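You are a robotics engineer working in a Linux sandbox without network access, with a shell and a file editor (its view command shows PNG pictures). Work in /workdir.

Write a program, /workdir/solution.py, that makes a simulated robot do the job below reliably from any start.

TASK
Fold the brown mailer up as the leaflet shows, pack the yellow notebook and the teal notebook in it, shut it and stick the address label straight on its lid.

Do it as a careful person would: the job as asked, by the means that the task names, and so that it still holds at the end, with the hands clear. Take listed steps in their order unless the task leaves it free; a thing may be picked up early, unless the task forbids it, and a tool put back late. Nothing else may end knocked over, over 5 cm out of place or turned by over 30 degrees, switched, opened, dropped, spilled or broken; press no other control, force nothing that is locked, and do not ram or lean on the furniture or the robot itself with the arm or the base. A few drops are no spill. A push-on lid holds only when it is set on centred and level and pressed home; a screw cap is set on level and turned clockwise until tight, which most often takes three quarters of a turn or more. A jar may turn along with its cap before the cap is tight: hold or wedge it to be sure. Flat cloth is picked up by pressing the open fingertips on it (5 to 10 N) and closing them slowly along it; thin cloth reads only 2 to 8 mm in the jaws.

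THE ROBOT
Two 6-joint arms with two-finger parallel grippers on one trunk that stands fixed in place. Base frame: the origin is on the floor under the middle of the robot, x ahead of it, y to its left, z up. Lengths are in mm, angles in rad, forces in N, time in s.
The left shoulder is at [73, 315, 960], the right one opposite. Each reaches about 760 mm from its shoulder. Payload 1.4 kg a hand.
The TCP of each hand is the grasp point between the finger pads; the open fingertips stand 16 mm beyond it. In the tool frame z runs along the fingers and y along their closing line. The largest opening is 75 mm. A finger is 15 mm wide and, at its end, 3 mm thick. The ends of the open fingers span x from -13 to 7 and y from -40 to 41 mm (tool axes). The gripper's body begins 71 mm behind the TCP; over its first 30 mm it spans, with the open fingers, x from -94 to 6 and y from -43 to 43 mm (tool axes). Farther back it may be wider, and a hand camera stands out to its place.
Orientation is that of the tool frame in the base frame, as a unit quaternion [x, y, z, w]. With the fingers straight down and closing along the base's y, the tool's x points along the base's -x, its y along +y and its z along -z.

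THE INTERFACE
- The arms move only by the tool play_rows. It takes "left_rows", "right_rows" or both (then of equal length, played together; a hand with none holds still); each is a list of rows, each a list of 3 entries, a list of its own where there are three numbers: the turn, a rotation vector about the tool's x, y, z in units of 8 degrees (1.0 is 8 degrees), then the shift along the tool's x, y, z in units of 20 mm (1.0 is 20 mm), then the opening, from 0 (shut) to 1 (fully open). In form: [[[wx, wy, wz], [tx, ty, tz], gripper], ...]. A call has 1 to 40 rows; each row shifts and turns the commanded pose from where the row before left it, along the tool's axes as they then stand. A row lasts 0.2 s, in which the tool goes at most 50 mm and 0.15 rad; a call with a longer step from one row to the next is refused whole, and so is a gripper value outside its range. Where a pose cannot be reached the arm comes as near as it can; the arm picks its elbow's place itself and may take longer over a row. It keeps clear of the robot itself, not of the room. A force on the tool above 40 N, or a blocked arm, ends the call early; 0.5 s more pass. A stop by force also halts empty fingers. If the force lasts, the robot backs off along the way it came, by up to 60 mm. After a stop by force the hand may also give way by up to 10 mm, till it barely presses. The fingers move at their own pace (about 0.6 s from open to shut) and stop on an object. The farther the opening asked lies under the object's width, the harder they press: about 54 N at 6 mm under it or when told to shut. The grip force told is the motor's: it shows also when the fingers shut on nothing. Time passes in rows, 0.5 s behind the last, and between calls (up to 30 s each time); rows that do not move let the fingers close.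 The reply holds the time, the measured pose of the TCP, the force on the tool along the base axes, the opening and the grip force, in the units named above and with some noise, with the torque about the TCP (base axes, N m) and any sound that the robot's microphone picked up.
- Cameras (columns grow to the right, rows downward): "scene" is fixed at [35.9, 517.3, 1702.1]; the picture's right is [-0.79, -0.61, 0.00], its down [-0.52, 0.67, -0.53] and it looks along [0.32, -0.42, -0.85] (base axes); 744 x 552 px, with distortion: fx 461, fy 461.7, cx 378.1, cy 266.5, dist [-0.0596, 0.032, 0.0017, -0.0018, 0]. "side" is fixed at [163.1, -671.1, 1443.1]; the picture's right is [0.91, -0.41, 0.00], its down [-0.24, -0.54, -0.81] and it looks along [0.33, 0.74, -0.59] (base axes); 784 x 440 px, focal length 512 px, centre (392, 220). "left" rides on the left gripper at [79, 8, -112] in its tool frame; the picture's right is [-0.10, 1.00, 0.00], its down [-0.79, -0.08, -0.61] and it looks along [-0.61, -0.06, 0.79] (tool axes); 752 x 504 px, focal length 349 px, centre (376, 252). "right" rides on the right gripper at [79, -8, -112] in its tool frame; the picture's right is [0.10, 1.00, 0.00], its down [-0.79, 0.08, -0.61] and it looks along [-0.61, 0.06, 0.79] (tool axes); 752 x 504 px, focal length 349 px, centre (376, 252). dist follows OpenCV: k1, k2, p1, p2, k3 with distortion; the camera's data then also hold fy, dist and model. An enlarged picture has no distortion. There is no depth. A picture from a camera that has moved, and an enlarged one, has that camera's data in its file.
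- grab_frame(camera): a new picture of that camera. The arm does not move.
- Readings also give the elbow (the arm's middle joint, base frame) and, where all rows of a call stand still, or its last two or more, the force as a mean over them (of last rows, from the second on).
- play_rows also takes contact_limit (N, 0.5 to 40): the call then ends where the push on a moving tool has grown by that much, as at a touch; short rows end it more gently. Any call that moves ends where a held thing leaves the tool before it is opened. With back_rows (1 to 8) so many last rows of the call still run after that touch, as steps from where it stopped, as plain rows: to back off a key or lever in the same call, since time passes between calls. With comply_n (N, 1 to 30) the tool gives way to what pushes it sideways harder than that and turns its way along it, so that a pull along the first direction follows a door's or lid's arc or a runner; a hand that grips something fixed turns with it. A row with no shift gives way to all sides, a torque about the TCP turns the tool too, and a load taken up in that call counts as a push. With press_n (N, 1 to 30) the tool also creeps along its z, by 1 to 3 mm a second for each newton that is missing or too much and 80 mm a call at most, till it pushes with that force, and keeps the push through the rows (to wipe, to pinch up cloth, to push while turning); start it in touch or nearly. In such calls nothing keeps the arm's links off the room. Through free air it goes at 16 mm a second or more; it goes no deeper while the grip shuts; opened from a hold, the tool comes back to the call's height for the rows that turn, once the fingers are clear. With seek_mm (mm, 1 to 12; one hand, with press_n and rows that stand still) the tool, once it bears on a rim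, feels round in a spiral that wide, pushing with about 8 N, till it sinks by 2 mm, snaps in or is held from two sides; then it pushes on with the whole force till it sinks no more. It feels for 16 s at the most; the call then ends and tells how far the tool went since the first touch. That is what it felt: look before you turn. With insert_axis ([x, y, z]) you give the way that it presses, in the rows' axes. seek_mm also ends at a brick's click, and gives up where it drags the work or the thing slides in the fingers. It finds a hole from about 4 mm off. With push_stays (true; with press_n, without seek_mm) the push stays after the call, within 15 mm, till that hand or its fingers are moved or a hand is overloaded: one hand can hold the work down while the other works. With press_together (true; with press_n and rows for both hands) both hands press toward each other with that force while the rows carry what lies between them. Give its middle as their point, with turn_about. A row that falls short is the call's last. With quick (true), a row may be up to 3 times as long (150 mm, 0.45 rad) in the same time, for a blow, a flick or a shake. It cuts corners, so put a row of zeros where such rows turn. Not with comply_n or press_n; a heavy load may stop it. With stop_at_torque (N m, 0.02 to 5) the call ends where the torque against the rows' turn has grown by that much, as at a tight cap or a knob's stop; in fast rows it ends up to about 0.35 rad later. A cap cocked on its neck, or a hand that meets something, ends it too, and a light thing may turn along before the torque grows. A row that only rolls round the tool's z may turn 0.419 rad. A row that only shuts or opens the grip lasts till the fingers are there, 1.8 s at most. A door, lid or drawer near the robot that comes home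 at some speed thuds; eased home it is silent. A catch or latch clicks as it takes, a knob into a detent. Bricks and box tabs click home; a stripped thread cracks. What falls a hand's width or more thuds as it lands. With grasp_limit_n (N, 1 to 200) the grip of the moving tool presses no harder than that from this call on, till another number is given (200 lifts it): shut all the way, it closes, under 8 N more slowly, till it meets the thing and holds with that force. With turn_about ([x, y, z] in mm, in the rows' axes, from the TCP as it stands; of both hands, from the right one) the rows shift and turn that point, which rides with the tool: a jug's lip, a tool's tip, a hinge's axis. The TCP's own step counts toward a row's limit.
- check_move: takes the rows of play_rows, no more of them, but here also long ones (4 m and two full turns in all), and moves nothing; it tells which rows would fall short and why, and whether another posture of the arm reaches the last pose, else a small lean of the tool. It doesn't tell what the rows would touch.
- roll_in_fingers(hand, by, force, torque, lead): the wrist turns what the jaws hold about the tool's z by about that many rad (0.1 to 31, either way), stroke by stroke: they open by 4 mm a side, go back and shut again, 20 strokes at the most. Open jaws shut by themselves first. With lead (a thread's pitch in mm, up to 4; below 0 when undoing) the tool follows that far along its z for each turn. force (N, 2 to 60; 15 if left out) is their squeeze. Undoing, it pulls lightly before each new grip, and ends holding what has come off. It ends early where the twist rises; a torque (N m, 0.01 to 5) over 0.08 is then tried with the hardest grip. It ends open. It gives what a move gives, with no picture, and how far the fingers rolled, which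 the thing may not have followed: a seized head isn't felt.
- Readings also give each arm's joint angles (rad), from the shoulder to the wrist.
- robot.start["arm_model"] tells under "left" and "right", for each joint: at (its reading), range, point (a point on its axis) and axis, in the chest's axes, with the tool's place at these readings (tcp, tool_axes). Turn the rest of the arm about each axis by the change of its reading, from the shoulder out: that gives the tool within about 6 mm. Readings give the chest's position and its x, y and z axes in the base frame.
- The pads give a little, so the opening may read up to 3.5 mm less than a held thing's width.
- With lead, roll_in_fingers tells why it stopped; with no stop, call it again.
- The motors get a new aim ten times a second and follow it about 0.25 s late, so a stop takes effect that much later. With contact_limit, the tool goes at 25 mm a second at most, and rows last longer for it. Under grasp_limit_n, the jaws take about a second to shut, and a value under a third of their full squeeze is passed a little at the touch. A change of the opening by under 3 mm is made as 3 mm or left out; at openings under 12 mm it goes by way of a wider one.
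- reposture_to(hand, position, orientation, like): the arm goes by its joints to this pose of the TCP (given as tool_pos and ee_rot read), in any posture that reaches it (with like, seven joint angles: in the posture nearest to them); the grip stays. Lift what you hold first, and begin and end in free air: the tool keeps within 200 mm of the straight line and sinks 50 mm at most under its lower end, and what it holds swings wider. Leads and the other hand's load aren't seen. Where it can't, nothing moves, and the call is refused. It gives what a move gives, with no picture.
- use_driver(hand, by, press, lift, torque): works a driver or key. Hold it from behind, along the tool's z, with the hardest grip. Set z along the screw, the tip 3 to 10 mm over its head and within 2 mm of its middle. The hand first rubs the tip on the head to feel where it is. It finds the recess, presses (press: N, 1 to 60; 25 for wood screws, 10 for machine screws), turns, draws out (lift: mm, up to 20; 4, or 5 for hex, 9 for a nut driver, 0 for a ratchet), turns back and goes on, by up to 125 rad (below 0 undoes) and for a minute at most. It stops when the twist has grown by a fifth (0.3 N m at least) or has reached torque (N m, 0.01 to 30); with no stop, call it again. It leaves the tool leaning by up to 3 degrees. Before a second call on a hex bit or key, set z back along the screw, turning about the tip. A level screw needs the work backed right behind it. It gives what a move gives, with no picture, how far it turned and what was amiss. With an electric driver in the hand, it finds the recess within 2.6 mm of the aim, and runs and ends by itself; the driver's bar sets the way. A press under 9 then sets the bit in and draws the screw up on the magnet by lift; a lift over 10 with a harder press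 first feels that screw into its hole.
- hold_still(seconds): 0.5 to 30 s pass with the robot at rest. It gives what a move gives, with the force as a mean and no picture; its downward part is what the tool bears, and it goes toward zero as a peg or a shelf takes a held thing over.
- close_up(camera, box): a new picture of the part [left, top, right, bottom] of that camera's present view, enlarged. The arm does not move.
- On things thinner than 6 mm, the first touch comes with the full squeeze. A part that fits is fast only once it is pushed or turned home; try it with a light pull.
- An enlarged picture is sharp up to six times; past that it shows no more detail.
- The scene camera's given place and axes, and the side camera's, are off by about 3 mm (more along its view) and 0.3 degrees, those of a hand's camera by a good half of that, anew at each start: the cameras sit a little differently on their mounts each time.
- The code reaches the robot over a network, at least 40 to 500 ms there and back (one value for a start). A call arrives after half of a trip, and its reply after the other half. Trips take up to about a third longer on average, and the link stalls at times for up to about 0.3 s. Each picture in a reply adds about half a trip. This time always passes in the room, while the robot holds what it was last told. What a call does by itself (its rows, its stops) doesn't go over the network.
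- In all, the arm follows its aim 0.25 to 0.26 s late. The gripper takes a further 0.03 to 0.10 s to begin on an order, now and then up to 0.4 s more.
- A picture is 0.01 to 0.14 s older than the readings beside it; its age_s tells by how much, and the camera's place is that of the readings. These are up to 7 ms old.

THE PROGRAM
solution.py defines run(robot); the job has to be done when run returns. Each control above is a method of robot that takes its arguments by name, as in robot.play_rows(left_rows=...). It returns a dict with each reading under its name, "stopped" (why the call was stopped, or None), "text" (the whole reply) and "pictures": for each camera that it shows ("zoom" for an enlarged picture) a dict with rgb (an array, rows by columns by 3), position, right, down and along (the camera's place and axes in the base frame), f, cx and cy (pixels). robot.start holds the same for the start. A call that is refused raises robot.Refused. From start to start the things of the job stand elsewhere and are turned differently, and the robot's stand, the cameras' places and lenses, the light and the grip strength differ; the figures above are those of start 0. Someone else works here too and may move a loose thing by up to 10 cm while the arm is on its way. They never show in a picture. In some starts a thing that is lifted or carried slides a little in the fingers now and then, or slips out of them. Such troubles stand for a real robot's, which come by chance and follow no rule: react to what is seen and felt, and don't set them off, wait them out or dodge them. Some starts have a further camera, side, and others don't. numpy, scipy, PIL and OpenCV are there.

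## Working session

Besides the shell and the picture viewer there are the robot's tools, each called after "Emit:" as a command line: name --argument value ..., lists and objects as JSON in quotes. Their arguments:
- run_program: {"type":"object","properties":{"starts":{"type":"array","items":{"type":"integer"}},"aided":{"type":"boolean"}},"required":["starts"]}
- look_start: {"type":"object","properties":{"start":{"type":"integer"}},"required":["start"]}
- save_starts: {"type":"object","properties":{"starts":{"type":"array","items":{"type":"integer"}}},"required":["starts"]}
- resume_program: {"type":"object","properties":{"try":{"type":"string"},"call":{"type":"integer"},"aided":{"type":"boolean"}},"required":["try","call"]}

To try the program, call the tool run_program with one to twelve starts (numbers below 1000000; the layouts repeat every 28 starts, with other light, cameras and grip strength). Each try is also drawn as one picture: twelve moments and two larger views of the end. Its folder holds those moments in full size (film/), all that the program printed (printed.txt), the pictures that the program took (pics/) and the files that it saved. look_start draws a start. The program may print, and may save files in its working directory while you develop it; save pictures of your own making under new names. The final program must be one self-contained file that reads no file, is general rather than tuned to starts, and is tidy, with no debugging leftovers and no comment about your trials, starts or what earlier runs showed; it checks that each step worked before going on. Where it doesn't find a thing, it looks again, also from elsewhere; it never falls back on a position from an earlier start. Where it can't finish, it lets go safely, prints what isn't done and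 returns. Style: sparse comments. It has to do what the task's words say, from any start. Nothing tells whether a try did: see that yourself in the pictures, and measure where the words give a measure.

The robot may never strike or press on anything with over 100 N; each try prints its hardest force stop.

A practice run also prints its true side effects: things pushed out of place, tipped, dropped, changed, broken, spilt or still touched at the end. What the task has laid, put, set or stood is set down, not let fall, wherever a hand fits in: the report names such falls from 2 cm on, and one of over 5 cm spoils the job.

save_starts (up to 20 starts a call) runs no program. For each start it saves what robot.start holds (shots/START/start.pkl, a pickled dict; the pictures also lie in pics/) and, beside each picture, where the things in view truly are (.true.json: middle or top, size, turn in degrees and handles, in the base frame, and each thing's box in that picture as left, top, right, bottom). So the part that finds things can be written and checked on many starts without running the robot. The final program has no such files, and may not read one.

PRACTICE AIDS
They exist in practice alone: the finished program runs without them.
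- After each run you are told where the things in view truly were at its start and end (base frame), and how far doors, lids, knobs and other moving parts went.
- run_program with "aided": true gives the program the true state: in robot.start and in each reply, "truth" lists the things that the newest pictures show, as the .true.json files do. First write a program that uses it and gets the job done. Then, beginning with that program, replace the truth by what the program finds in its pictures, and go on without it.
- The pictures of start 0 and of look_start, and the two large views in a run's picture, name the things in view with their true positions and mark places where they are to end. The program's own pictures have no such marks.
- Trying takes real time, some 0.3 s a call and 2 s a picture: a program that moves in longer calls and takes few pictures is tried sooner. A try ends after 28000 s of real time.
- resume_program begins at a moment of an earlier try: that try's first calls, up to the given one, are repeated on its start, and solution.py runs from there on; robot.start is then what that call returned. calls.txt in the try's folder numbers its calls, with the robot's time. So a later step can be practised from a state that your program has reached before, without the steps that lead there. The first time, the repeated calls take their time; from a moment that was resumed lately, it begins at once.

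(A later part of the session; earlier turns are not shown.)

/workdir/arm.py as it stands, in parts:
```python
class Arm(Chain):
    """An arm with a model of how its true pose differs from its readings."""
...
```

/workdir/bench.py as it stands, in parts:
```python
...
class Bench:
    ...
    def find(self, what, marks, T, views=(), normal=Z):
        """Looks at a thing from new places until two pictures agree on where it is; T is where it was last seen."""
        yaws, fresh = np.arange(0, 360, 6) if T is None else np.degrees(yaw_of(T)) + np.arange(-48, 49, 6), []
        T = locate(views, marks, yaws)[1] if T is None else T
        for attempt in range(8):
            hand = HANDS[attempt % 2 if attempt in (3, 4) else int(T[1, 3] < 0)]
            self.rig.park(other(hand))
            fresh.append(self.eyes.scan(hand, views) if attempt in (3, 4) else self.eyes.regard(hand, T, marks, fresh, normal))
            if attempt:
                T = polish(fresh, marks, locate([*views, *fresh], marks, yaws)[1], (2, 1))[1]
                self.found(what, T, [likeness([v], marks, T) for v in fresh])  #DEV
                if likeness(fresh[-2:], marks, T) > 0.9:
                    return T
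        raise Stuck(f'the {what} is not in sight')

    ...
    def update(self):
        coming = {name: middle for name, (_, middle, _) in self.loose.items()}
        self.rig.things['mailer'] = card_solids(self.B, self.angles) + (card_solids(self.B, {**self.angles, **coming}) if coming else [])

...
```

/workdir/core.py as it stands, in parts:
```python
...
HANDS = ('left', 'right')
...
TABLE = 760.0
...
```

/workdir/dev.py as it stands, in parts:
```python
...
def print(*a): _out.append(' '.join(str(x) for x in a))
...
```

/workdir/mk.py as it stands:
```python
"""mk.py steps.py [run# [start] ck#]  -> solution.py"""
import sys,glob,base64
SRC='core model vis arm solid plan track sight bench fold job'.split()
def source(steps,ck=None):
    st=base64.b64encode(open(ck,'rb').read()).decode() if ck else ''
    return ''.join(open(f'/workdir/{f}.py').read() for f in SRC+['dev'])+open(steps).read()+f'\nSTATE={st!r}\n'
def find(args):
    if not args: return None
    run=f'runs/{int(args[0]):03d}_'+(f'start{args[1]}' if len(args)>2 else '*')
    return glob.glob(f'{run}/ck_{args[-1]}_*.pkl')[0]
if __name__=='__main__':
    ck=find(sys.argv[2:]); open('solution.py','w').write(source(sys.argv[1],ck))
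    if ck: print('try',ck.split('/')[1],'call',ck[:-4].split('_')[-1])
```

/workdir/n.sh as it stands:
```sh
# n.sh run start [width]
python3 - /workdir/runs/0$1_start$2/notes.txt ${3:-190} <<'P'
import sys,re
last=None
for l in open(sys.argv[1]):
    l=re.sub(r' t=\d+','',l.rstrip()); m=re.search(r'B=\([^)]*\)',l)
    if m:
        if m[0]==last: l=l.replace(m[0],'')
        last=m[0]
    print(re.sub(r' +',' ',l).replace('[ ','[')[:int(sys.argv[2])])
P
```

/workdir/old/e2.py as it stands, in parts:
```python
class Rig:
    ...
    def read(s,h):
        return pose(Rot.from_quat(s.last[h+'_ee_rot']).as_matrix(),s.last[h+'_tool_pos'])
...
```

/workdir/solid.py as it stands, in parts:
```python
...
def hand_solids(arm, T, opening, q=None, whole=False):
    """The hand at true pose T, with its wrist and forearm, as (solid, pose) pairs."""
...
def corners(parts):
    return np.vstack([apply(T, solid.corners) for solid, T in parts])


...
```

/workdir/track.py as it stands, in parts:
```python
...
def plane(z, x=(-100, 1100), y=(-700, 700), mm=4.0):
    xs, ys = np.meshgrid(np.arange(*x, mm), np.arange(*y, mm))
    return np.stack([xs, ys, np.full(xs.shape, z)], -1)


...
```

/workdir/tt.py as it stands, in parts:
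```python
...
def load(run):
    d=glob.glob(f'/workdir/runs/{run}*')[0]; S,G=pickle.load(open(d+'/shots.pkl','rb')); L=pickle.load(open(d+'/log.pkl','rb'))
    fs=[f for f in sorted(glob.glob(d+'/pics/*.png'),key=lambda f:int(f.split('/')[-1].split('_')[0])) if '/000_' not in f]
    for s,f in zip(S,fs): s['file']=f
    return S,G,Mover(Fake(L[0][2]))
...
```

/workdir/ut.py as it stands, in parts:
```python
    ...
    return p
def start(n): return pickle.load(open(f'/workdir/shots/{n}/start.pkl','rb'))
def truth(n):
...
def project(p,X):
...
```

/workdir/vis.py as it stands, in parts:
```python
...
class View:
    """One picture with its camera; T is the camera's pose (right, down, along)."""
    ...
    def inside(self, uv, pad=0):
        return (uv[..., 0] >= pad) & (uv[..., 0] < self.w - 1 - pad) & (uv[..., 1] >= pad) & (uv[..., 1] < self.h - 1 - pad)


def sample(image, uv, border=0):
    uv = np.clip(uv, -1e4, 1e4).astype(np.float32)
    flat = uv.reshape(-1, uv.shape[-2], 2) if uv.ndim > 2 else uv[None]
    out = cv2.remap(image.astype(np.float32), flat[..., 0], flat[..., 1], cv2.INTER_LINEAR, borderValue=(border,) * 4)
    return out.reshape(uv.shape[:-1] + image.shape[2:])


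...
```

```bash
cd /workdir; cat tt.py | head -50; cat > q.py <<'E'
import pickle,glob,sys
import mk
ns={}; exec(''.join(open(f'{f}.py').read() for f in mk.SRC),ns); globals().update(ns)
for d in sorted(glob.glob('runs/063_start*')):
    try: log=pickle.load(open(d+'/log.pkl','rb'))
    except Exception as e: continue
    for i,(n,k,r) in enumerate(log):
        if r.get('stopped'):
            print(d[5:],i,r['stopped'][:90])
            for h in HANDS:
                if h+' hand' in r['stopped']:
                    a=Arm(h,r); parts=hand_solids(a,a.read,0,a.q,True)
                    for nm,sl in (('hand',slice(0,13)),('wrist',slice(13,16)),('fore',slice(16,17)),('upper',slice(17,20))):
                        c=corners(parts[sl]); print('    ',nm,c.min(0).round(),c.max(0).round(),end='')
                    print('\n     q',np.round(a.q,2).tolist(),'F',r[h+'_wrist_force'])
E
python q.py
```

```text
"""helpers: views + truth from a run's shots"""
import sys; _a=sys.argv; sys.argv=_a[:1]
from off import *
sys.argv=_a
import ut
def load(run):
    d=glob.glob(f'/workdir/runs/{run}*')[0]; S,G=pickle.load(open(d+'/shots.pkl','rb')); L=pickle.load(open(d+'/log.pkl','rb'))
    fs=[f for f in sorted(glob.glob(d+'/pics/*.png'),key=lambda f:int(f.split('/')[-1].split('_')[0])) if '/000_' not in f]
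    for s,f in zip(S,fs): s['file']=f
    return S,G,Mover(Fake(L[0][2]))
def view_of(s,rig):
    v=View(ut.loadpic(s['file']),s['gain']); v.told=v.T; v.T=s['T']; v.camera=s['camera']
    for h in HANDS: rig[h].q,rig[h].width,rig[h].errors=s['q'][h]
    v.hide([part for h in HANDS for part in rig.body(h,opening=rig[h].width/75)[:9 if h==v.camera else None]]); return v
def state_of(s,G):
    B,A=true_state(s['truth'],s['fresh']); B=G@B
    return np.r_[B[:2,3],np.degrees(yaw_of(B)),[A.get(n,0) for n in NAMES[1:]]]
def overlay(t,state=None,W=600):
    ims=[]
    for k,v,poses,(panel,Q,across,uv,step) in t.edges(t.state if state is None else state):
        im=np.clip(255*(v.rgb/255)**.8,0,255).astype(np.uint8); im[v.hidden>0]//=2; m,sh=steps_in_colour(v,uv,step,2.5)
        f=W/max(v.w,v.h/.74); im=cv2.resize(im,None,fx=f,fy=f,interpolation=cv2.INTER_AREA)
        for p,a,b in zip(uv,m,sh): cv2.circle(im,np.int32((p+.5)*f*16-8),18,(0,200,0) if b>.13 and abs(a)<1.5 else (255,0,0),-1,shift=4)
        o=np.zeros((int(W*.74)+1,W+1,3),np.uint8); o[:im.shape[0],:im.shape[1]]=im; ims.append(o)
    return ims
KEYS=['x','y','yaw']+NAMES[1:]
def diff(a,b,lim=1.5): return ' '.join(f'{k}{d:+.1f}' for k,d in zip(KEYS,a-b) if abs(d)>lim or k in KEYS[:3])
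063_start1 62 stopped in row 11 (left hand): the arm was blocked; the commanded pose is now the measured
     hand [222. 298. 984.] [ 403.  478. 1194.]     wrist [ 263.  382. 1119.] [ 415.  509. 1262.]     fore [  68.  284. 1191.] [ 320.  457. 1318.]     upper [  0. 232. 900.] [ 167.  397. 1282.]
     q [-0.48, 0.04, 1.76, 1.25, 1.22, 0.5] F [0.4, -0.7, -1.2]
063_start1 63 stopped in row 9 (left hand): the arm was blocked (forearm on something outside); the comm
     hand [ 266.  280. 1013.] [ 385.  481. 1194.]     wrist [ 251.  384. 1115.] [ 405.  514. 1258.]     fore [  60.  281. 1188.] [ 310.  459. 1318.]     upper [ -1. 228. 900.] [ 160.  394. 1282.]
     q [-0.51, 0.01, 1.81, 1.21, 0.99, 1.13] F [11.5, -14.0, -1.2]
063_start1 91 stopped in row 5 (right hand): the force on the tool passed its limit at 40 N (the reading
     hand [ 348. -165.  765.] [554. -32. 985.]     wrist [ 436. -152.  915.] [ 585.  -30. 1059.]     fore [ 261. -229. 1000.] [ 504.  -71. 1199.]     upper [   1. -367.  902.] [ 350. -120. 1173.]
     q [0.44, 0.94, 1.25, 0.92, 1.6, 0.91] F [0.6, 0.6, 0.7]
063_start1 527 stopped in row 6 (right hand): the held thing left the tool; the commanded pose is now the
     hand [ 371. -184.  914.] [ 479.   21. 1128.]     wrist [ 325. -158. 1062.] [ 501.  -15. 1206.]     fore [ 149. -263. 1118.] [ 394.  -79. 1291.]     upper [  -2. -368.  901.] [ 248. -151. 1260.]
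     q [0.55, 0.4, 1.64, 0.54, 1.12, -1.03] F [0.2, 0.1, 0.1]
063_start12 120 stopped in row 17 (left hand): the arm was blocked (forearm on something outside); the com
     hand [ 213.  271. 1007.] [ 353.  469. 1191.]     wrist [ 191.  367. 1116.] [ 352.  507. 1257.]     fore [   9.  251. 1184.] [ 254.  442. 1312.]     upper [-53. 196. 901.] [ 157.  389. 1275.]
     q [-0.58, -0.21, 2.02, 1.09, 0.99, 0.89] F [1.5, -7.3, -2.6]
063_start12 127 stopped in row 14 (left hand): the arm was blocked; the commanded pose is now the measured
     hand [299. 289. 950.] [ 462.  477. 1151.]     wrist [ 327.  386. 1074.] [ 478.  506. 1218.]     fore [ 129.  306. 1151.] [ 385.  463. 1306.]     upper [  2. 234. 903.] [ 222.  418. 1269.]
     q [-0.4, 0.27, 1.67, 1.13, 1.13, 0.73] F [2.1, -0.1, 0.2]
063_start12 133 stopped in row 7 (left hand): the arm was blocked; the commanded pose is now the measured 
     hand [ 433.  297. 1012.] [ 557.  500. 1223.]     wrist [ 408.  389. 1152.] [ 572.  506. 1294.]     fore [ 201.  322. 1191.] [ 454.  463. 1285.]     upper [  6. 236. 900.] [ 303.  437. 1229.]
     q [-0.33, 0.65, 0.83, 1.4, 1.42, 1.61] F [3.6, 1.0, 2.4]
063_start12 139 stopped in row 11 (left hand): the force on the tool passed its limit at 40 N (the reading
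     hand [ 219.  318. 1019.] [ 381.  512. 1237.]     wrist [ 247.  382. 1151.] [ 391.  507. 1301.]     fore [  56.  279. 1228.] [ 301.  454. 1318.]     upper [ -1. 227. 900.] [ 159.  394. 1282.]
     q [-0.51, 0.01, 1.64, 1.56, 0.89, -1.44] F [0.0, -3.9, 0.2]
063_start12 140 stopped in row 4 (left hand): the arm was blocked (forearm on something outside); the comm
     hand [ 195.  321. 1014.] [ 376.  505. 1235.]     wrist [ 237.  379. 1153.] [ 383.  507. 1299.]     fore [  47.  274. 1226.] [ 291.  452. 1318.]     upper [-10. 223. 900.] [ 154.  389. 1282.]
     q [-0.52, -0.03, 1.69, 1.51, 0.94, -1.28] F [1.4, 0.0, 0.3]
063_start12 141 stopped in row 4 (left hand): the arm was blocked (forearm on something outside); the comm
     hand [ 182.  323. 1020.] [ 379.  487. 1237.]     wrist [ 243.  381. 1152.] [ 387.  507. 1302.]     fore [  53.  277. 1228.] [ 298.  453. 1318.]     upper [ -4. 226. 900.] [ 156.  392. 1282.]
     q [-0.52, -0.0, 1.65, 1.56, 0.93, -1.11] F [-0.5, -3.1, -0.3]
063_start12 142 stopped in row 9 (left hand): the arm was blocked (forearm on something outside); the comm
     hand [ 164.  321. 1021.] [ 378.  473. 1222.]     wrist [ 233.  377. 1143.] [ 385.  507. 1286.]     fore [  42.  271. 1214.] [ 288.  449. 1318.]     upper [-16. 219. 900.] [ 154.  386. 1282.]
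     q [-0.52, -0.06, 1.76, 1.36, 0.83, -0.52] F [3.4, -2.4, 1.7]
063_start13 64 stopped in row 10 (left hand): the arm was blocked (forearm on something outside); the com
     hand [168. 280. 993.] [ 376.  438. 1212.]     wrist [ 216.  334. 1138.] [ 379.  457. 1280.]     fore [  13.  256. 1204.] [ 267.  409. 1313.]     upper [-46. 207. 901.] [ 154.  381. 1276.]
     q [-0.39, -0.2, 1.92, 1.18, 1.25, 0.34] F [1.2, -5.4, 0.1]
063_start13 65 stopped in row 6 (left hand): the arm was blocked (forearm on something outside); the comm
     hand [ 186.  254. 1010.] [ 380.  430. 1212.]     wrist [ 216.  334. 1138.] [ 380.  457. 1280.]     fore [  13.  256. 1204.] [ 267.  409. 1313.]     upper [-46. 207. 901.] [ 154.  381. 1276.]
     q [-0.39, -0.2, 1.92, 1.16, 1.1, 0.57] F [-0.1, -4.2, 2.6]
063_start13 124 stopped in row 3 (left hand): the arm was blocked (forearm on something outside); the comm
     hand [137. 334. 992.] [ 350.  429. 1223.]     wrist [ 195.  330. 1152.] [ 362.  456. 1295.]     fore [  -6.  248. 1214.] [ 245.  404. 1309.]     upper [-64. 198. 902.] [ 155.  382. 1271.]
     q [-0.41, -0.27, 1.93, 1.17, 1.36, -0.46] F [-1.3, -1.5, -1.7]
063_start13 196 stopped in row 8 (left hand): the arm was blocked (forearm on something outside); the comm
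     hand [159. 311. 997.] [ 377.  432. 1218.]     wrist [ 229.  339. 1144.] [ 388.  460. 1284.]     fore [  25.  261. 1212.] [ 278.  414. 1316.]     upper [-33. 213. 900.] [ 154.  381. 1279.]
     q [-0.39, -0.14, 1.85, 1.25, 1.23, 0.0] F [-2.5, -15.3, -0.8]
063_start13 197 stopped in row 6 (left hand): the arm was blocked (forearm on something outside); the comm
     hand [ 167.  294. 1005.] [ 384.  431. 1219.]     wrist [ 223.  336. 1144.] [ 387.  457. 1286.]     fore [  19.  259. 1209.] [ 273.  410. 1315.]     upper [-39. 210. 900.] [ 154.  380. 1278.]
     q [-0.38, -0.17, 1.88, 1.18, 1.12, 0.17] F [-0.8, -7.4, -2.4]
063_start13 204 stopped in row 33 (left hand): the arm was blocked; the commanded pose is now the measured
     hand [350. 245. 926.] [ 466.  442. 1114.]     wrist [388. 356. 993.] [ 521.  456. 1157.]     fore [ 192.  308. 1097.] [ 445.  435. 1280.]     upper [  8. 237. 900.] [ 270.  415. 1251.]
     q [-0.27, 0.49, 1.6, 1.32, 0.98, 1.54] F [0.9, -1.9, 0.6]
```

```bash
cd /workdir; cat ut.py | head -30; cat > q.py <<'E'
import pickle,glob,sys
import mk
ns={}; exec(''.join(open(f'{f}.py').read() for f in mk.SRC),ns); globals().update(ns)
ims=[]
for n in range(28):
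    s=pickle.load(open(f'shots/{n}/start.pkl','rb'))
    grid=plane(TABLE,(100,900),(-900,900),8)
    acc=np.zeros(grid.shape); w=np.zeros(grid.shape[:2]+(1,))
    for c,p in s['pictures'].items():
        if c in HANDS: continue
        v=View(p); uv=v.project(grid); ok=(v.inside(uv)&((grid-v.T[:3,3])@v.T[:3,2]>100))[...,None]
        im=sample(v.rgb,uv)*ok; acc=np.maximum(acc,im)
    im=np.ascontiguousarray(np.clip(acc,0,255).astype(np.uint8).transpose(1,0,2)[::-1,::-1])
    for y in (-600,-300,0,300,600): cv2.line(im,(int((900-y)/8),0),(int((900-y)/8),6),(255,0,0))
    cv2.putText(im,f"{n} L{s['left_tool_pos'][1]:.0f} R{s['right_tool_pos'][1]:.0f}",(2,96),0,.4,(0,255,0)); ims.append(im)
cv2.imwrite('v/a.png',cv2.resize(np.vstack([np.hstack(ims[i:i+4]) for i in range(0,28,4)]),None,fx=1.5,fy=1.5)[...,::-1])
E
python q.py
```

```text
import json,glob,pickle,numpy as np,cv2
np.set_printoptions(precision=1,suppress=True,linewidth=200)
def loadpic(path):
    p=json.load(open(path[:-4]+'.json'))
    p={k:(np.array(v,float) if isinstance(v,list) else v) for k,v in p.items()}
    p['rgb']=cv2.imread(path)[:,:,::-1].copy()
    return p
def start(n): return pickle.load(open(f'/workdir/shots/{n}/start.pkl','rb'))
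def truth(n):
    th={}
    for f in glob.glob(f'/workdir/shots/{n}/pics/*.true.json'):
        for t in json.load(open(f))['things']: th[t['name']]=t
    return th
def project(p,X):
    X=np.asarray(X,float)-p['position']
    z=X@p['along']; x=X@p['right']/z; y=X@p['down']/z
    if 'dist' in p:
        k1,k2,p1,p2,k3=p['dist']; r2=x*x+y*y; g=1+k1*r2+k2*r2*r2+k3*r2**3
        x,y=x*g+2*p1*x*y+p2*(r2+2*x*x), y*g+p1*(r2+2*y*y)+2*p2*x*y
    uv=np.stack([p['f']*x+p['cx'],p.get('fy',p['f'])*y+p['cy']],-1)
    uv[z<=0]=-1e4
    return uv
def ortho(p,o,ex,ey,w,h):
    u,v=np.meshgrid(np.arange(w),np.arange(h))
    X=np.array(o)+u[...,None]*np.array(ex)+v[...,None]*np.array(ey)
    uv=project(p,X).astype(np.float32)
    return cv2.remap(p['rgb'],uv[...,0],uv[...,1],cv2.INTER_CUBIC)
def save(n,im): cv2.imwrite('/workdir/v/'+n,np.ascontiguousarray(im[:,:,::-1]))
def grid(ims,c):
    ims=list(ims)
```

View /workdir/v/a.png

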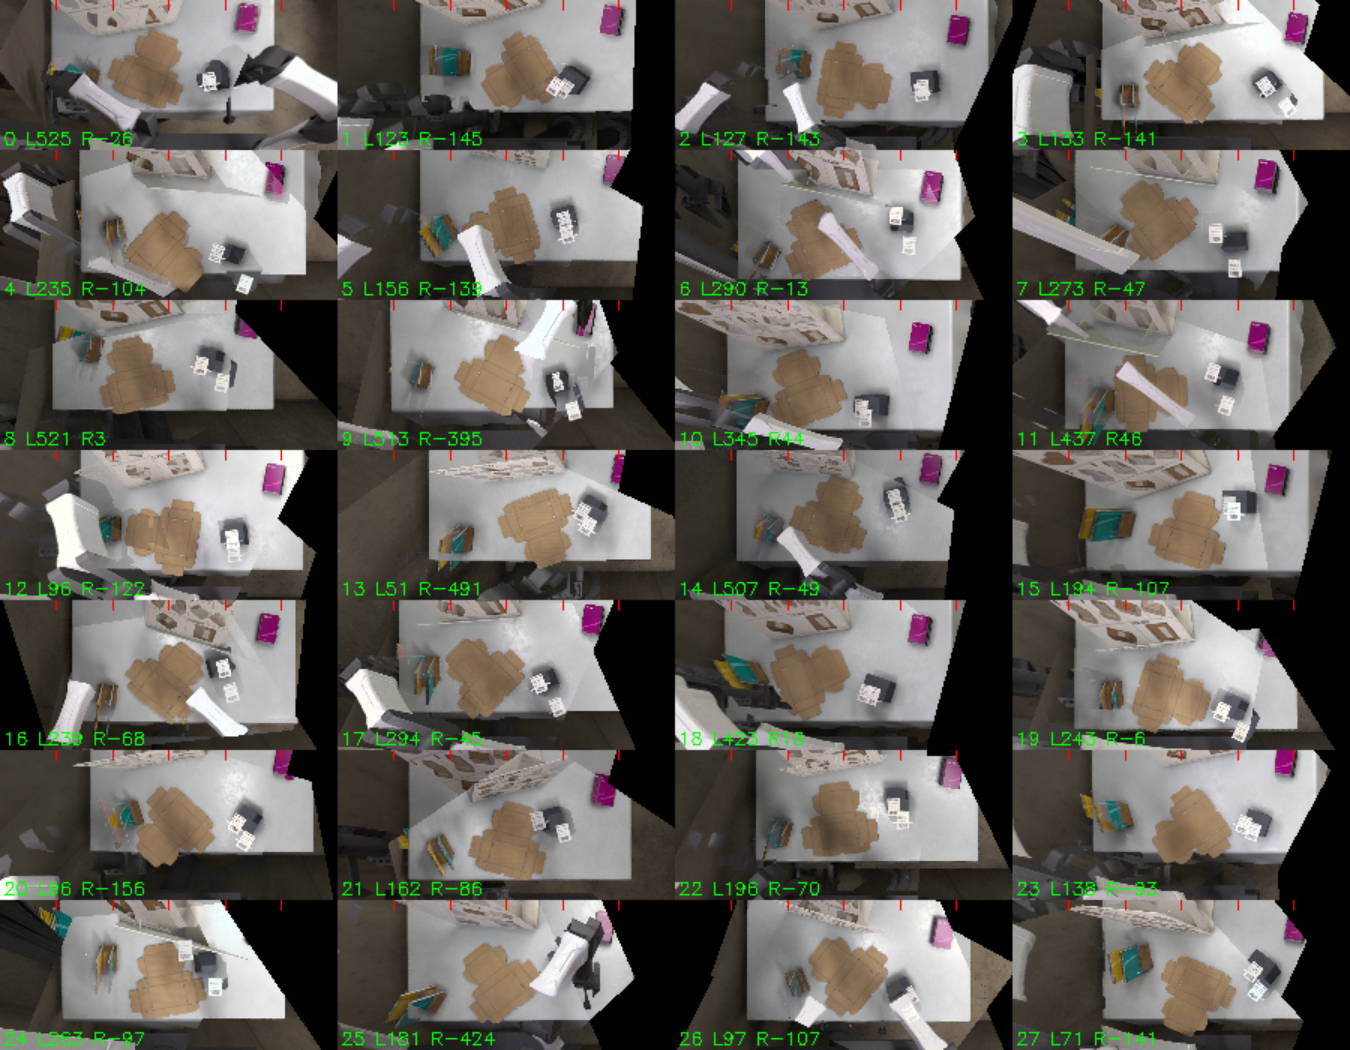

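```bash
cd /workdir; cat off.py; cat dryall.sh dsum.sh; cat show.py
```

```text
"""off.py layouts [last step] : dry run with true places; env F = slice of frames to draw, V = views, Q = quiet"""
import sys,os,pickle,glob,json,mk,builtins,ut
from draw import *
exec(mk.source('st.py',None)); print=builtins.print
Arm.bent=lambda a:a.goal if a.goal is not None else a.true()
class Fake:
    Refused=Exception
    def __init__(s,start): s.start=start; s.r=dict(start,stopped=None,text=''); s.r.pop('truth',None); s.T={}; s.n=0; s.truth={}
    def play_rows(s,**k):
        r=s.r=dict(s.r); s.n+=1
        for h in HANDS:
            T=s.T.setdefault(h,Chain(h).fk(np.delete(r[h+'_joint angles'],2)))
            for w,t,g in k.get(h+'_rows',[]):
                if np.linalg.norm(t)*20>50.01 or np.linalg.norm(w)*np.radians(8)>.1501: print('  !! ROW TOO LONG',h)
                if not 0<=g<=1: print('  !! BAD OPENING',g)
                T=T@pose(rot(np.radians(8)*np.array(w)),20*np.array(t)); r[h+'_gripper_width']=75*g
            s.T[h]=T; r[h+'_joint angles']=np.insert(PL[h][0] if h in PL else Chain(h).ik(T)[0],2,0)
        r['heard']='click'; r['t']+=.7+.2*len(k.get('left_rows') or k.get('right_rows')); return r
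    def hold_still(s,seconds): s.r['t']+=seconds; return s.r
JOB=[]; PL={}; CM={}; WORST={}; BAD={}; FILM=[]
_drive=Rig.drive
def drive(rig,plans,*a,**k):
    for h in HANDS: PL.setdefault(h,(rig[h].q,rig[h].grip))
    n=len(next(iter(plans.values())))
    for i in range((n-1)%2,n,2):
        for h in plans: PL[h]=plans[h][i][:2]
        S={h:rig.body(h,*PL[h]) for h in HANDS}
        for h in plans: CM[h]=rig[h].command(plans[h][i][0],plans[h][i][2],0)
        C={h:hand_solids(rig[h],CM.get(h,rig[h].cmd),PL[h][1],whole=True) for h in HANDS}
        v={'hands':(gap(S['left'],S['right'],9),5),'cmd hands':(gap(C['left'],C['right'],9),3),'cmd stand':(min(gap(C[h][:17],STAND,9) for h in plans),3),'cmd margin':(min(100*rig[h].margin(CM[h]) for h in plans),1)}
        for h in plans:
            v.update({f'{h} {n}':(gap(S[h][:17],p,9),2) for n,p in rig.things.items() if n!='mailer'})
            v.update({h+' table':(lowest(S[h])-760,-.9),h+' slack':(100*rig[h].slack(rig[h].true(PL[h][0]+rig[h].sag(PL[h][0]))),2)})
        for n,(x,lim) in v.items():
            if x<lim:
                if x<WORST.get(n,99): BAD[n]=(S,rig.things.get('mailer',[]))
                WORST[n]=round(float(min(x,WORST.get(n,99))),1)
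    return _drive(rig,plans,*a,**k)
Rig.drive=drive
def note(s,tag,*h):
    if WORST: print('   ',tag,'!!',WORST); WORST.clear()
    if tag!='end': FILM.append((tag,{h:s.rig.body(h) for h in HANDS},s.rig.things['mailer']+s.rig.things['holder']+s.rig.things['feeder'],s.B))
def shot(tag,S,M,B,view): return draw([(S['left'][:17]+S['left'][20:],(200,120,90)),(S['right'][:17]+S['right'][20:],(110,190,110)),(M,(110,160,215))],B,view,title=tag)
def why(rig,hand,station,mate,card):
    a=rig[hand]; T=inv(a.stand(a.errors))@station[0]; q=a.ik(T)[0]-a.errors[:6]; m=np.minimum(q-a.LO,a.HI-q)
    real,told=rig.bodies(hand,station)
    v={f'j{m.argmin()+1}':100*m.min(),'reach':100*(q[2]-.55) if a.ik(T)[1]<0 else -31-a.ik(T)[1]}
    v.update({n:gap(real[:17]+real[20:],p) for n,p in rig.things.items() if n!='mailer'})
    v.update(mate=gap(real[:17]+real[20:],mate[0]),cmdmate=gap(told[:19],mate[1][:19]),cmdstand=gap(told[:17],STAND),self=gap(told[:13],told[17:20]),table=lowest(real[8:17])-755,
        twist=200*(.42-np.linalg.norm(rotvec(real[8][1][:3,:3].T@told[8][1][:3,:3]))))
    if station[2][2]<-3: v['rim']=apply(station[0],TIP)[0]-rig.rim-6
    for c in card: v['card '+[k for k in CARD if CARD[k] is c[0]][0]]=5+2*gap(real[:17],[c])
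    return {k:round(float(x)) for k,x in v.items() if x<9}
_fit=Mover.fit
def fit(rig,hand,make,best,spread):
    mark,x=_fit(rig,hand,make,best,spread)
    w=[why(rig,hand,*m) for m in make(*x)]
    if any(w): print('    why',hand,x,w)
    return mark,x
_way=Mover.way_to
def way_to(rig,hand,T,opening,margin=14.,n=0):
    t=time.time(); w=_way(rig,hand,T,opening,margin,n)
    if w is None:
        a=rig[hand]; out=[]
        for q in (a.q,a.joints_for(T)):
            p=rig.body(hand,q,opening); m=p[:17]+p[20:]
            v={n:gap(m,x) for n,x in rig.things.items()}; v.update(mate=gap(m,rig.body(other(hand))),own=gap(p[:13],p[17:20]),floor=lowest(m)-rig.floor,depth=rig.depth-corners(m)[:,0].max())
            out.append((np.round(q,2).tolist(),{k:round(x) for k,x in v.items() if x<20}))
        print('    no way',hand,margin,round(time.time()-t),*out); BAD['way']=({hand:rig.body(hand,a.joints_for(T),opening),other(hand):rig.body(other(hand))},sum(rig.things.values(),[]))
    return w
Mover.way_to=way_to
RIMS={}
def places(n):
    t=ut.truth(n); a,b=(np.array(t[c+' notebook']['centre'][:2]) for c in ('teal','yellow')); l=t['address label']
    return true_state(t)[0],flat_pose(*(a+b)/2,np.arctan2(*(b-a)[::-1])-np.pi/2),flat_pose(*l['centre'][:2],np.radians(l['yaw']))
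class Dry(Dev):
    note=note; told=told_label=found=glanced=lambda *a:''
    def begin(s,what,attempt): s.note('end'); print(f"== {what} {attempt} #{s.rig.robot.n} t={s.rig.reply['t']:.0f} cpu={time.process_time()-s.cpu:.0f}")
    def survey(s):
        rig=s.rig; s.B,s.holder,s.feeder=places(s.layout); s.update(); s.stock(); rig.things['feeder']=[(p,s.feeder) for p in FEEDER]; rig.clear()
        views=[s.eyes.shoot(c) for c in s.eyes.offsets]
        s.depth=max(s.depth,corners(rig.things['mailer'])[:,0].max()+10); rig.floor=TABLE; rig.rim=RIMS.get(s.layout) or table_edge(views)
        rig.depth=max(s.depth+25,s.holder[0,3]+125,s.feeder[0,3]+60); print('rim',rig.rim)
    def find(s,what,marks,T,views=(),normal=Z):
        hand=HANDS[int(T[1,3]<0)]; s.rig.park(other(hand)); v=s.eyes.regard(hand,T,marks,(),normal); share=v.share(apply(T,np.vstack([P for *_,P in marks])))
        if share<.9: print('    share',what,share)
        return T
    def track(s,views,shift,ranges):
        t=s.tracker(views,s.B,shift,ranges); t.spread=np.diag(t.foresee(views[0])[1]); t.count=t.foresee(views[0])[0]; return 1,t
    def looked(s,q,fit,views,sure):
        if fit.count<60: print('    few edges',fit.count)
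        views.append(views[0]); fit.spread=np.eye(len(fit.spread))*.01
    def approach(s,*a): s.wary=False; Job.approach(s,*a)
    def check_grip(s,h): pass
    def let_go(s): raise SystemError
def dry(n,last=99):
    start=ut.start(n); PL.clear(); CM.clear(); FILM.clear(); job=Dry(Fake(start)); job.layout=n; job.cpu=time.process_time(); JOB[:]=[job]
    try:
        for k,step in enumerate(job.steps()):
            if k<=last: job.step(*step)
        job.begin('END',0)
    except (Stuck,SystemError) as e: print('STUCK',e,' '.join(re.findall(r'line \d+, in (\w+)',traceback.format_exc())[2:-3]))
    return job
if __name__=='__main__':
    Mover.fit=fit; Eyes.shoot=lambda e,c,*a:e.preview(c); polish=lambda v,m,T,*a:(1,T); likeness=lambda *a:1
    if os.environ.get('Q'): print=lambda *a:None if str(a[0]) in('fit','packed','resync') else builtins.print(*a,flush=True)
    for n in eval('['+sys.argv[1]+']'):
        print('########',n); job=dry(n,int(sys.argv[2]) if len(sys.argv)>2 else 99)
    V=eval(os.environ.get('V','[(-60,25),(0,0),(-90,89)]'))
    if 'F' in os.environ: sheet([shot(*f,v) for f in eval('FILM['+os.environ['F']+']') for v in V],max(3,len(V)) if len(V)>1 else 4)
    elif BAD: sheet([shot(n,*b,job.B,v) for n,b in list(BAD.items())[:3] for v in V])
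cd /workdir
(TB=1 Q=1 python off.py "$1" $3 > /tmp/d0.txt 2>&1 &
TB=1 Q=1 python off.py "$2" $3 > /tmp/d1.txt 2>&1 ; wait)
cat /tmp/d0.txt /tmp/d1.txt | grep -v '^== .* 0 #' | grep -v -- '-> None' | sed -E "s/'(left|right) table': -1\.[0-9],? ?//; s/'(left|right) slack': -?[0-9]\.[0-9],? ?//g" | grep -v '!! {}' | cut -c1-${1:-230}
import sys,glob,cv2,numpy as np
from ut import grid
run=sorted(glob.glob('/workdir/runs/%s*'%(sys.argv[1] if sys.argv[1]!='l' else '')))[-1]
fs=[f for f in sorted(glob.glob(run+'/pics/*.png')) if '/000_' not in f]
if len(sys.argv)>2: fs=eval('fs['+sys.argv[2]+']') if ':' in sys.argv[2] else [fs[int(i)] for i in sys.argv[2].split(',')]
c=int(sys.argv[3]) if len(sys.argv)>3 else 3
W=int(sys.argv[4]) if len(sys.argv)>4 else 560
ims=[]
for f in fs:
    im=cv2.imread(f); im=(255*(im/255)**.75).astype(np.uint8); k=min(W/im.shape[1],W*.74/im.shape[0]); im=cv2.resize(im,None,fx=k,fy=k,interpolation=cv2.INTER_AREA)
    o=np.zeros((int(W*.74)+1,W+1,3),np.uint8); o[:im.shape[0],:im.shape[1]]=im; cv2.putText(o,f.split('/')[-1][:-4],(5,18),0,.6,(0,0,255),2); ims.append(o)
cv2.imwrite('/workdir/v/a.jpg',grid(ims,c)); print(run,len(fs))
```

```bash
cd /workdir; bash n.sh 63 1 175 | grep -v '^sweep\|^cal\|^rung\|^fit' | awk 'NR>12' | cut -c1-175 | head -150
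```

```text
found label #75 [428.4 -349.8 761.5] -121.4 [0.83, 0.87] err [1.5 -0.2 0. ] 2.6
look q=0.90 n=532 lesc err: #79 B=(526.5,-131.7,33.2)
rim 298.5 depth 734.3537183507931 759.3537183507931
== lift the front wall 0 #80 real=757 cpu=77
settle [526.7 -130.8 33.3] 6024 -> [415 -75 10] 15 20
glance 62/62
dragged #85 B=(460.9,-107.8,27.8) |r e=[-3.8 -1. -2. ] F=[-2.5 4. -10.2] w=75
look q=0.95 n=527 risc err: #89 
settle [460.8 -107.9 28. ] 57 -> [415 -75 10] 12 22
 [91] stopped in r .. ol passed its limit at 40 N (the readings are from after the stop); the commanded pose is now the measured one
Trying again to lift the front wall: stopped in row 5 (right hand): the force on the tool passed its limit at 40 N (the readings are from after the stop); the commanded pose i
resync right [-0.4 2. -0.6]
look q=0.95 n=557 risc err: #99 B=(460.9,-107.9,27.7)
== lift the front wall 1 #99 real=802 cpu=81
settle [460.7 -108.6 28. ] 55 -> [415 -75 10] 12 20
dragged #102 B=(421.3,-79.6,20.1) |r e=[-4.3 -2.1 -0.9] F=[-1.5 4.5 -11.4] w=75
look q=0.93 n=589 risc err: #106 B=(421.2,-79.7,20.1)
settle [421.2 -79.8 20.4] 17 -> None 7 22
pried 8.3 #110 B=(421.9,-82.2,20.5) front=39 |r e=[0.2 0.1 -4.3] F=[0.7 2.4 -17.8] w=58
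look q=0.89 n=494 lesc err: x+1.0 #115 B=(421.0,-77.8,20.0) front=14
== fold the back wall 0 #116 real=850 cpu=84
settle [422. -77.8 20.1] 18 -> None 8 9
glance 100/103
pried #125 B=(421.3,-78.6,19.8) lid=6 back=5 |l e=[2.7 -5.9 1.7] F=[0.1 -6.4 -0.3] w=75
pried #129 B=(421.3,-78.8,20.0) tuck=3 lid=15 back=24 |l e=[-0.6 -5.2 -0.6] F=[0.5 -3.1 -2.2] w=75
look q=0.94 n=359 lesc err: #134 B=(421.1,-78.8,19.8) tuck=1 lid=-0 back=7
under #136 |l e=[1.8 1.6 1. ] F=[-0.1 -0.4 -0.6] w=0 |r e=[-4.4 -2.1 -6.6] F=[-0.5 1.1 -21. ] w=0
over #150 bearL=-26 bearR=-26 |l e=[-0. 7.4 -0.5] F=[0.2 -8.5 -13.2] w=0 |r e=[-5.1 -2. -6.8] F=[-0.5 1.1 -21. ] w=0
look q=0.90 n=423 risc err: #157 bearL=-12 back=86
== fold the front wall 0 #158 real=994 cpu=88
settle [420.9 -79.4 20. ] 17 -> None 7 7
glance 104/111 front+2.0
touch #165 B=(421.1,-79.2,19.9) |r e=[-2.4 2. 2.2] F=[0.1 4. -1. ] w=0 |l e=[-4.9 5.3 -5.9] F=[0. -4.5 -25.2] w=0
over #179 B=(421.3,-72.9,23.2) fearL=-12 front=140 fearR=-12 |r e=[0.8 3. 6.7] F=[0.5 3.7 -10.3] w=0 |l e=[-4.8 5.5 -5.6] F=[-0.2 -4.6 -24.6] w=0
look q=0.84 n=628 risi err: x-1.1 #186 B=(421.2,-73.4,23.2) fearL=-1 front=83 bearR=-12 fearR=-1
== fold a side wall 0 #187 real=1070 cpu=91
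settle [420.1 -73.5 23.5] 21343 -> [400 0 270] 16 2
glance 95/98
gripped #192 B=(419.9,-70.4,23.7) back=82 front=101 |l e=[3. 2.3 -0.6] F=[-0.3 0.2 0.2] w=3
look q=0.82 n=693 lesc err: #198 B=(399.6,-0.6,-90.1) lid=-1 back=77 front=83
settle [399. -1.3 -89.9] 4 -> None -6 3
ear #205 B=(399.7,-0.6,-90.0) back=75 bearR=143 |r e=[2.5 4.9 2.2] F=[-2.4 1.3 -3.1] w=0
ear #209 front=80 bearR=84 fearR=145 |r e=[2.2 -3.2 -1.4] F=[-0.2 -1.1 0.6] w=0
look q=0.71 n=447 risi err: front-2.0 fearR-86.0 bearR-23.2 OVERRIDE #213 B=(399.6,-0.6,-90.1) fearR=85
straight #215 B=(403.1,-0.3,-88.3) front=92 |r e=[0.2 9.1 0.8] F=[0.3 1.2 2.4] w=0
straight #218 B=(403.2,-0.2,-88.2) lid=9 back=92 front=84 |r e=[2.1 -1. -2.3] F=[0.3 -1.5 1. ] w=0
look q=0.69 n=522 risc err: x-2.0 y+1.9 tuck-5.1 wingR-4.4 #222 B=(403.2,-0.5,-88.1) lid=2 back=86
straight #224 B=(406.9,0.4,-86.0) front=92 |r e=[-0.5 10.8 1.8] F=[-0.3 1.6 1. ] w=0
straight #227 B=(406.8,0.4,-86.1) lid=11 back=92 front=84 |r e=[3.2 -0.1 -1.7] F=[0.7 -2.5 1.9] w=0
look q=0.66 n=687 risi err: y+2.0 wingL-4.4 #231 lid=2 back=86
straight #233 B=(410.1,1.4,-84.4) front=92 |r e=[2.3 8.4 0.2] F=[-0.1 1.7 1.7] w=0
look q=0.70 n=541 risi err: y+1.0 front-2.3 wingR-5.2 wingL-3.3 #237 B=(410.0,1.5,-84.4) front=84
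straight #239 B=(414.6,3.3,-81.7) back=85 front=92 |r e=[1.5 10.9 2.5] F=[-0. 1.4 1.4] w=0
look q=0.73 n=548 risi err: wingR-3.8 #243 front=84
pried #247 B=(414.5,3.1,-81.6) outerR=5 topR=7 innerR=6 |r e=[-0.4 -1.6 -0.6] F=[-6.9 0.5 -0.8] w=75
pried #251 outerR=27 topR=12 innerR=11 |r e=[-2.3 1.8 1.1] F=[-3.1 -0.5 -0.2] w=75
look q=0.68 n=673 risi err: front-2.3 fearR-2.6 wingL-2.2 #256 B=(414.8,2.8,-81.5) outerR=11 topR=1 innerR=1
under #258 B=(414.7,2.7,-81.6) |r e=[5.5 -0.7 -1.7] F=[-0.5 -0.3 1.2] w=0 |l e=[-4. -3.4 -4.7] F=[3.6 -0.2 -20. ] w=0
rolled #265 front=84 bearR=92 outerR=91 topR=87 innerR=13 fearR=92 |r e=[1.6 -4.2 -2. ] F=[-0.4 -0.2 -2.3] w=52
wiped #266 back=86 front=86 bearR=90 topR=98 innerR=55 fearR=91 |r e=[0.1 2.7 2.2] F=[0.7 -1.4 0.4] w=28
tilt 0 0 #268 front=84 topR=72 innerR=100 fearR=90 |r e=[-3.7 1.3 1.6] F=[1.3 -1.2 1.2] w=14
tilt 0 -3 #269 innerR=109 |r e=[-0.6 2.2 2.3] F=[0.3 -1.1 3.9] w=9
tilt 6 0 #270 B=(414.9,2.8,-81.2) topR=74 innerR=106 |r e=[-1.7 2.4 1.7] F=[1.8 -3.3 5.8] w=9
 [271] heard: click .. heard: click, click
tilt 12 5 #271 B=(415.0,3.1,-81.2) topR=80 innerR=100 |r e=[-3.3 2.3 0.8] F=[1.6 -3. 2.1] w=12
ridge #276 back=88 front=88 outerR=90 innerR=99 |r e=[1. -5.1 -3.1] F=[0.6 -0.5 -12.9] w=0
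look q=0.73 n=637 lesi err: tuck-3.4 #283 B=(415.2,2.2,-81.1)
== fold a side wall 0 #284 real=1396 cpu=111
settle [415.7 1.4 -81. ] 228 -> [400 -60 270] 10 13
glance 56/69
gripped #288 B=(420.0,2.6,-81.2 z767 t5) front=92 |l e=[-0.6 3.9 5.9] F=[0.3 -0.9 -4.7] w=3
look q=0.81 n=551 lesc err: y-1.0 front-2.4 tuck-3.2 #295 B=(409.5,-55.6,-89.0)
settle [409.5 -56.6 -89.1] 22 -> [400 -60 270] 8 14
gripped #298 B=(413.7,-57.6,-88.9 z764 t2) |l e=[0.8 2.5 1.5] F=[0.2 -0.6 -1.4] w=3
look q=0.78 n=556 lesc err: x-1.3 y-1.9 tuck+2.3 wingR-2.5 #304 B=(407.3,-58.3,-89.7)
settle [406. -60.2 -89.7] 9 -> None -1 15
ear #311 B=(407.3,-58.2,-89.7) bearL=149 back=89 |l e=[0.3 6.4 2.9] F=[1.7 1.4 -2. ] w=0
ear #315 B=(407.3,-58.0,-89.7) bearL=88 fearL=156 |l e=[-0.3 -3.6 -0.6] F=[0.9 -0.4 0. ] w=0
look q=0.74 n=403 lesc err: front-13.4 wingR-3.6 fearL-92.7 OVERRIDE #319 fearL=91
pried #323 innerL=8 topL=8 outerL=5 |l e=[2.1 -2. 1.6] F=[7. 0.6 -0.9] w=75
pried #327 innerL=12 topL=13 outerL=28 |l e=[4.4 -3. 2. ] F=[3.2 0.7 -1.4] w=75
look q=0.73 n=368 lesc err: front-3.2 tuck-5.5 wingR-3.4 wingL-1.9 #332 innerL=1 topL=1 outerL=11
under #334 |l e=[-4.9 0.7 -1.4] F=[0.6 0.1 0.3] w=0 |r e=[1.5 -8.4 -2.8] F=[-2.9 1.1 -22.3] w=0
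rolled #340 B=(407.8,-58.0,-90.0) bearL=90 innerL=11 topL=88 outerL=90 |l e=[0.4 -3.9 -2.4] F=[0.3 0.2 -2.6] w=52
wiped #341 innerL=52 topL=98 outerL=89 fearL=90 |l e=[0.6 2.7 5. ] F=[0.3 0.3 -2.9] w=29
tilt 0 0 #343 innerL=95 topL=74 outerL=90 |l e=[5.3 1.1 4.7] F=[-0.7 -0. -0.5] w=15
tilt 0 -3 #344 B=(407.8,-57.8,-90.0) innerL=110 topL=70 |l e=[1.5 2.1 5. ] F=[0. 0.7 0.9] w=9
tilt 6 0 #345 innerL=106 topL=74 |l e=[2.7 2.3 5.2] F=[-1. -0.2 1.1] w=10
 [346] heard: click .. heard: click, click
tilt 12 5 #346 innerL=100 topL=81 |l e=[3.1 0.3 3.1] F=[-0.9 0. -3.5] w=12
ridge #351 innerL=99 |l e=[-4. -6.3 -3.9] F=[-0. 0.7 -14.9] w=0
look q=0.70 n=535 risc err: x+1.2 y+1.1 front-2.6 tuck-5.1 wingR-7.2 #358 B=(407.6,-57.7,-89.9) front=91
== pack the teal notebook 0 #359 real=1635 cpu=130
settle [408.8 -56.6 -89.8] 10 -> None 0 1
found notebook holder #364 [552.2 246.2 761.5] -3.7 [0.7, 0.14] teal [-0.7 1.8 0. ] yellow [-1. 1.7 0. ]
found notebook holder #366 [553.2 246.1 761.5] -3.7 [0.69, 0.14, 0.33] teal [0.3 1.8 0. ] yellow [-0. 1.6 0. ]
found notebook holder #369 [553.2 246.1 761.5] -3.7 [0.69, 0.14, 0.33, -0.06] teal [0.3 1.8 0. ] yellow [-0. 1.6 0. ]
found notebook holder #371 [553.2 246.1 761.5] -3.7 [0.69, 0.14, 0.33, -0.06, 0.0] teal [0.3 1.8 0. ] yellow [-0. 1.6 0. ]
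found notebook holder #373 [553.2 246.1 761.5] -3.7 [0.69, 0.14, 0.33, -0.06, 0.0, 0.69] teal [0.3 1.8 0. ] yellow [-0. 1.6 0. ]
found notebook holder #375 [553.2 246.1 761.5] -3.7 [0.69, 0.14, 0.33, -0.06, 0.0, 0.69, 0.37] teal [0.3 1.8 0. ] yellow [-0. 1.6 0. ]
gripped [-276.5 143.1 53.5] tilt89 #378 B=(407.7,-57.6,-90.0) |l e=[-1.1 -3.6 -2.2] F=[-0.5 -0.2 1.3] w=6
above [1. 8.1 96.5] tilt129 #381 B=(407.6,-57.6,-90.1) |l e=[-3.3 -5. -5.6] F=[-0.2 -0.1 1.1] w=6
packed teal 0.9820003
look q=0.71 n=417 risc err: front-2.3 wingR-4.9 #394 B=(410.1,-58.4,-90.0)
== pack the yellow notebook 0 #395 real=1711 cpu=137
settle [410.6 -58. -89.7] 11 -> None 1 1
found notebook holder #400 [556.8 240.8 761.5] -3.7 [0.54, 0.63] yellow [4.1 -5.4 0. ]
gripped [-330.6 146.1 53.5] tilt91 #403 B=(409.9,-58.2,-90.0) |l e=[-2. -0.7 -2.4] F=[0.2 -0.3 0.8] w=6
above [-5.3 9.4 110.5] tilt129 #405 B=(410.3,-58.2,-89.8) |l e=[-5.8 -1.4 -2.3] F=[0.8 2.1 -1.5] w=6
packed yellow 0.6016901
look q=0.75 n=365 risi err: y+2.1 front-4.2 tuck-3.7 wingR-4.4 wingL-1.9 #418 B=(411.4,-58.5,-89.9)
== fold a wing of the lid 0 #419 real=1769 cpu=139
settle [411.5 -56.4 -90.2] 11 -> None 1 1
glance 174/243 y-1.3 front+3.1
gripped #426 wingL=-2 |l e=[-1.6 0.4 0.7] F=[0.5 0.3 -0.5] w=2
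twisted #427 B=(411.3,-58.3,-89.7) wingL=110 lid=-0 |l e=[1.5 -0.7 0.5] F=[-0.7 0. -0.2] w=2
look q=0.73 n=437 lesc err: front-3.4 lid-2.5 tuck-4.8 #433 wingL=61
arc #435 B=(411.7,-58.4,-90.0) wingL=93 |l e=[9. -5.7 5. ] F=[2.1 0.6 -0.9] w=40
arc #436 B=(416.2,-60.6,-92.9) wingL=96 |l e=[-0.4 -1.4 4.7] F=[4. 0.7 -2.6] w=40
wiped #437 B=(420.9,-63.7,-96.3) wingL=101 |l e=[-10.8 6.8 3.9] F=[5.6 1. -4.1] w=40
nipped #439 lid=1 |l e=[-11.2 7.3 3.5] F=[4.9 0.7 -4. ] w=40
look q=0.69 n=616 lesc err: y+1.5 front-2.3 #447 B=(421.1,-63.4,-96.2) wingL=61 back=91
== fold a wing of the lid 1 #447 real=1907 cpu=148
settle [421.9 -61.9 -96. ] 19 -> [400 0 270] 3 2
gripped #450 B=(424.7,-64.0,-95.2 z763 t2) front=92 |l e=[-0.5 2.2 1.2] F=[0.4 0. -1.9] w=3
look q=0.71 n=624 lesc err: x+2.2 y+3.1 front-2.4 lid+2.3 #456 B=(403.5,-6.5,-90.9)
settle [405.6 -3.3 -90.6] 3 -> None -7 3
arc #462 B=(403.5,-6.5,-91.0) wingL=107 lid=-1 front=91 |l e=[7.9 -3.8 6.5] F=[3.9 1.5 -1.9] w=35
arc #463 wingL=132 lid=0 |l e=[-1.6 -1.3 5.2] F=[4.9 1.1 -2.8] w=20
wiped #464 wingL=151 lid=-1 back=90 |l e=[-6.5 2. 2.4] F=[3.7 0.9 -2.4] w=20
nipped #466 |l e=[-6.6 1.7 2.3] F=[3.5 1. -2.6] w=20
look q=0.71 n=578 lesc err: y-0.9 front-2.1 tuck-7.9 #474 B=(403.5,-6.5,-90.9) wingL=90
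== fold a wing of the lid 0 #475 real=2001 cpu=159
settle [404. -7.4 -90.6] 3 -> None -7 1
glance 201/258 x+1.4 y+2.1
gripped #482 B=(403.5,-6.6,-90.9) |r e=[2.6 -0.4 -2.6] F=[0. -0. 0.1] w=2
twisted #483 wingR=110 |r e=[0.1 -3. -2.3] F=[0.8 -1. 0.7] w=2
look q=0.78 n=456 risc err: front-5.8 #489 wingR=61
arc #491 lid=-2 wingR=114 |r e=[-7.8 -2.9 4.4] F=[-2.6 0.4 -0.9] w=35
arc #492 lid=-0 wingR=144 |r e=[-1.4 -0.6 3.7] F=[-2.8 0. -1.2] w=20
wiped #493 B=(403.7,-6.6,-90.8) wingR=155 |r e=[4.1 0.4 1.7] F=[-2.5 0.7 -1.4] w=20
nipped #495 B=(404.3,-6.6,-91.0) |r e=[3.6 0.1 1.5] F=[-1.8 0.6 -1.1] w=20
look q=0.68 n=572 risc err: y+1.7 front-2.9 tuck-5.9 wingR-31.8 OVERRIDE #503 B=(404.3,-6.5,-90.9) lid=-2 wingR=92
== bend the tuck flap 0 #504 real=2110 cpu=164
settle [404.3 -6.5 -90.9] 3 -> None -7 1
glance 104/166 y+1.6 wingR-2.4
gripped #512 B=(404.3,-6.6,-91.0) |r e=[3.9 -0.1 -3.3] F=[0.6 -0.6 1.3] w=2
twisted #513 tuck=86 lid=-4 back=88 |r e=[4.6 0.7 1.3] F=[-0.6 2.4 -0.9] w=2
look q=0.71 n=676 risi err: front-2.4 #522 B=(404.3,-6.5,-90.9) tuck=47 lid=1 back=90
== fold the tuck flap 0 #523 real=2180 cpu=167
```

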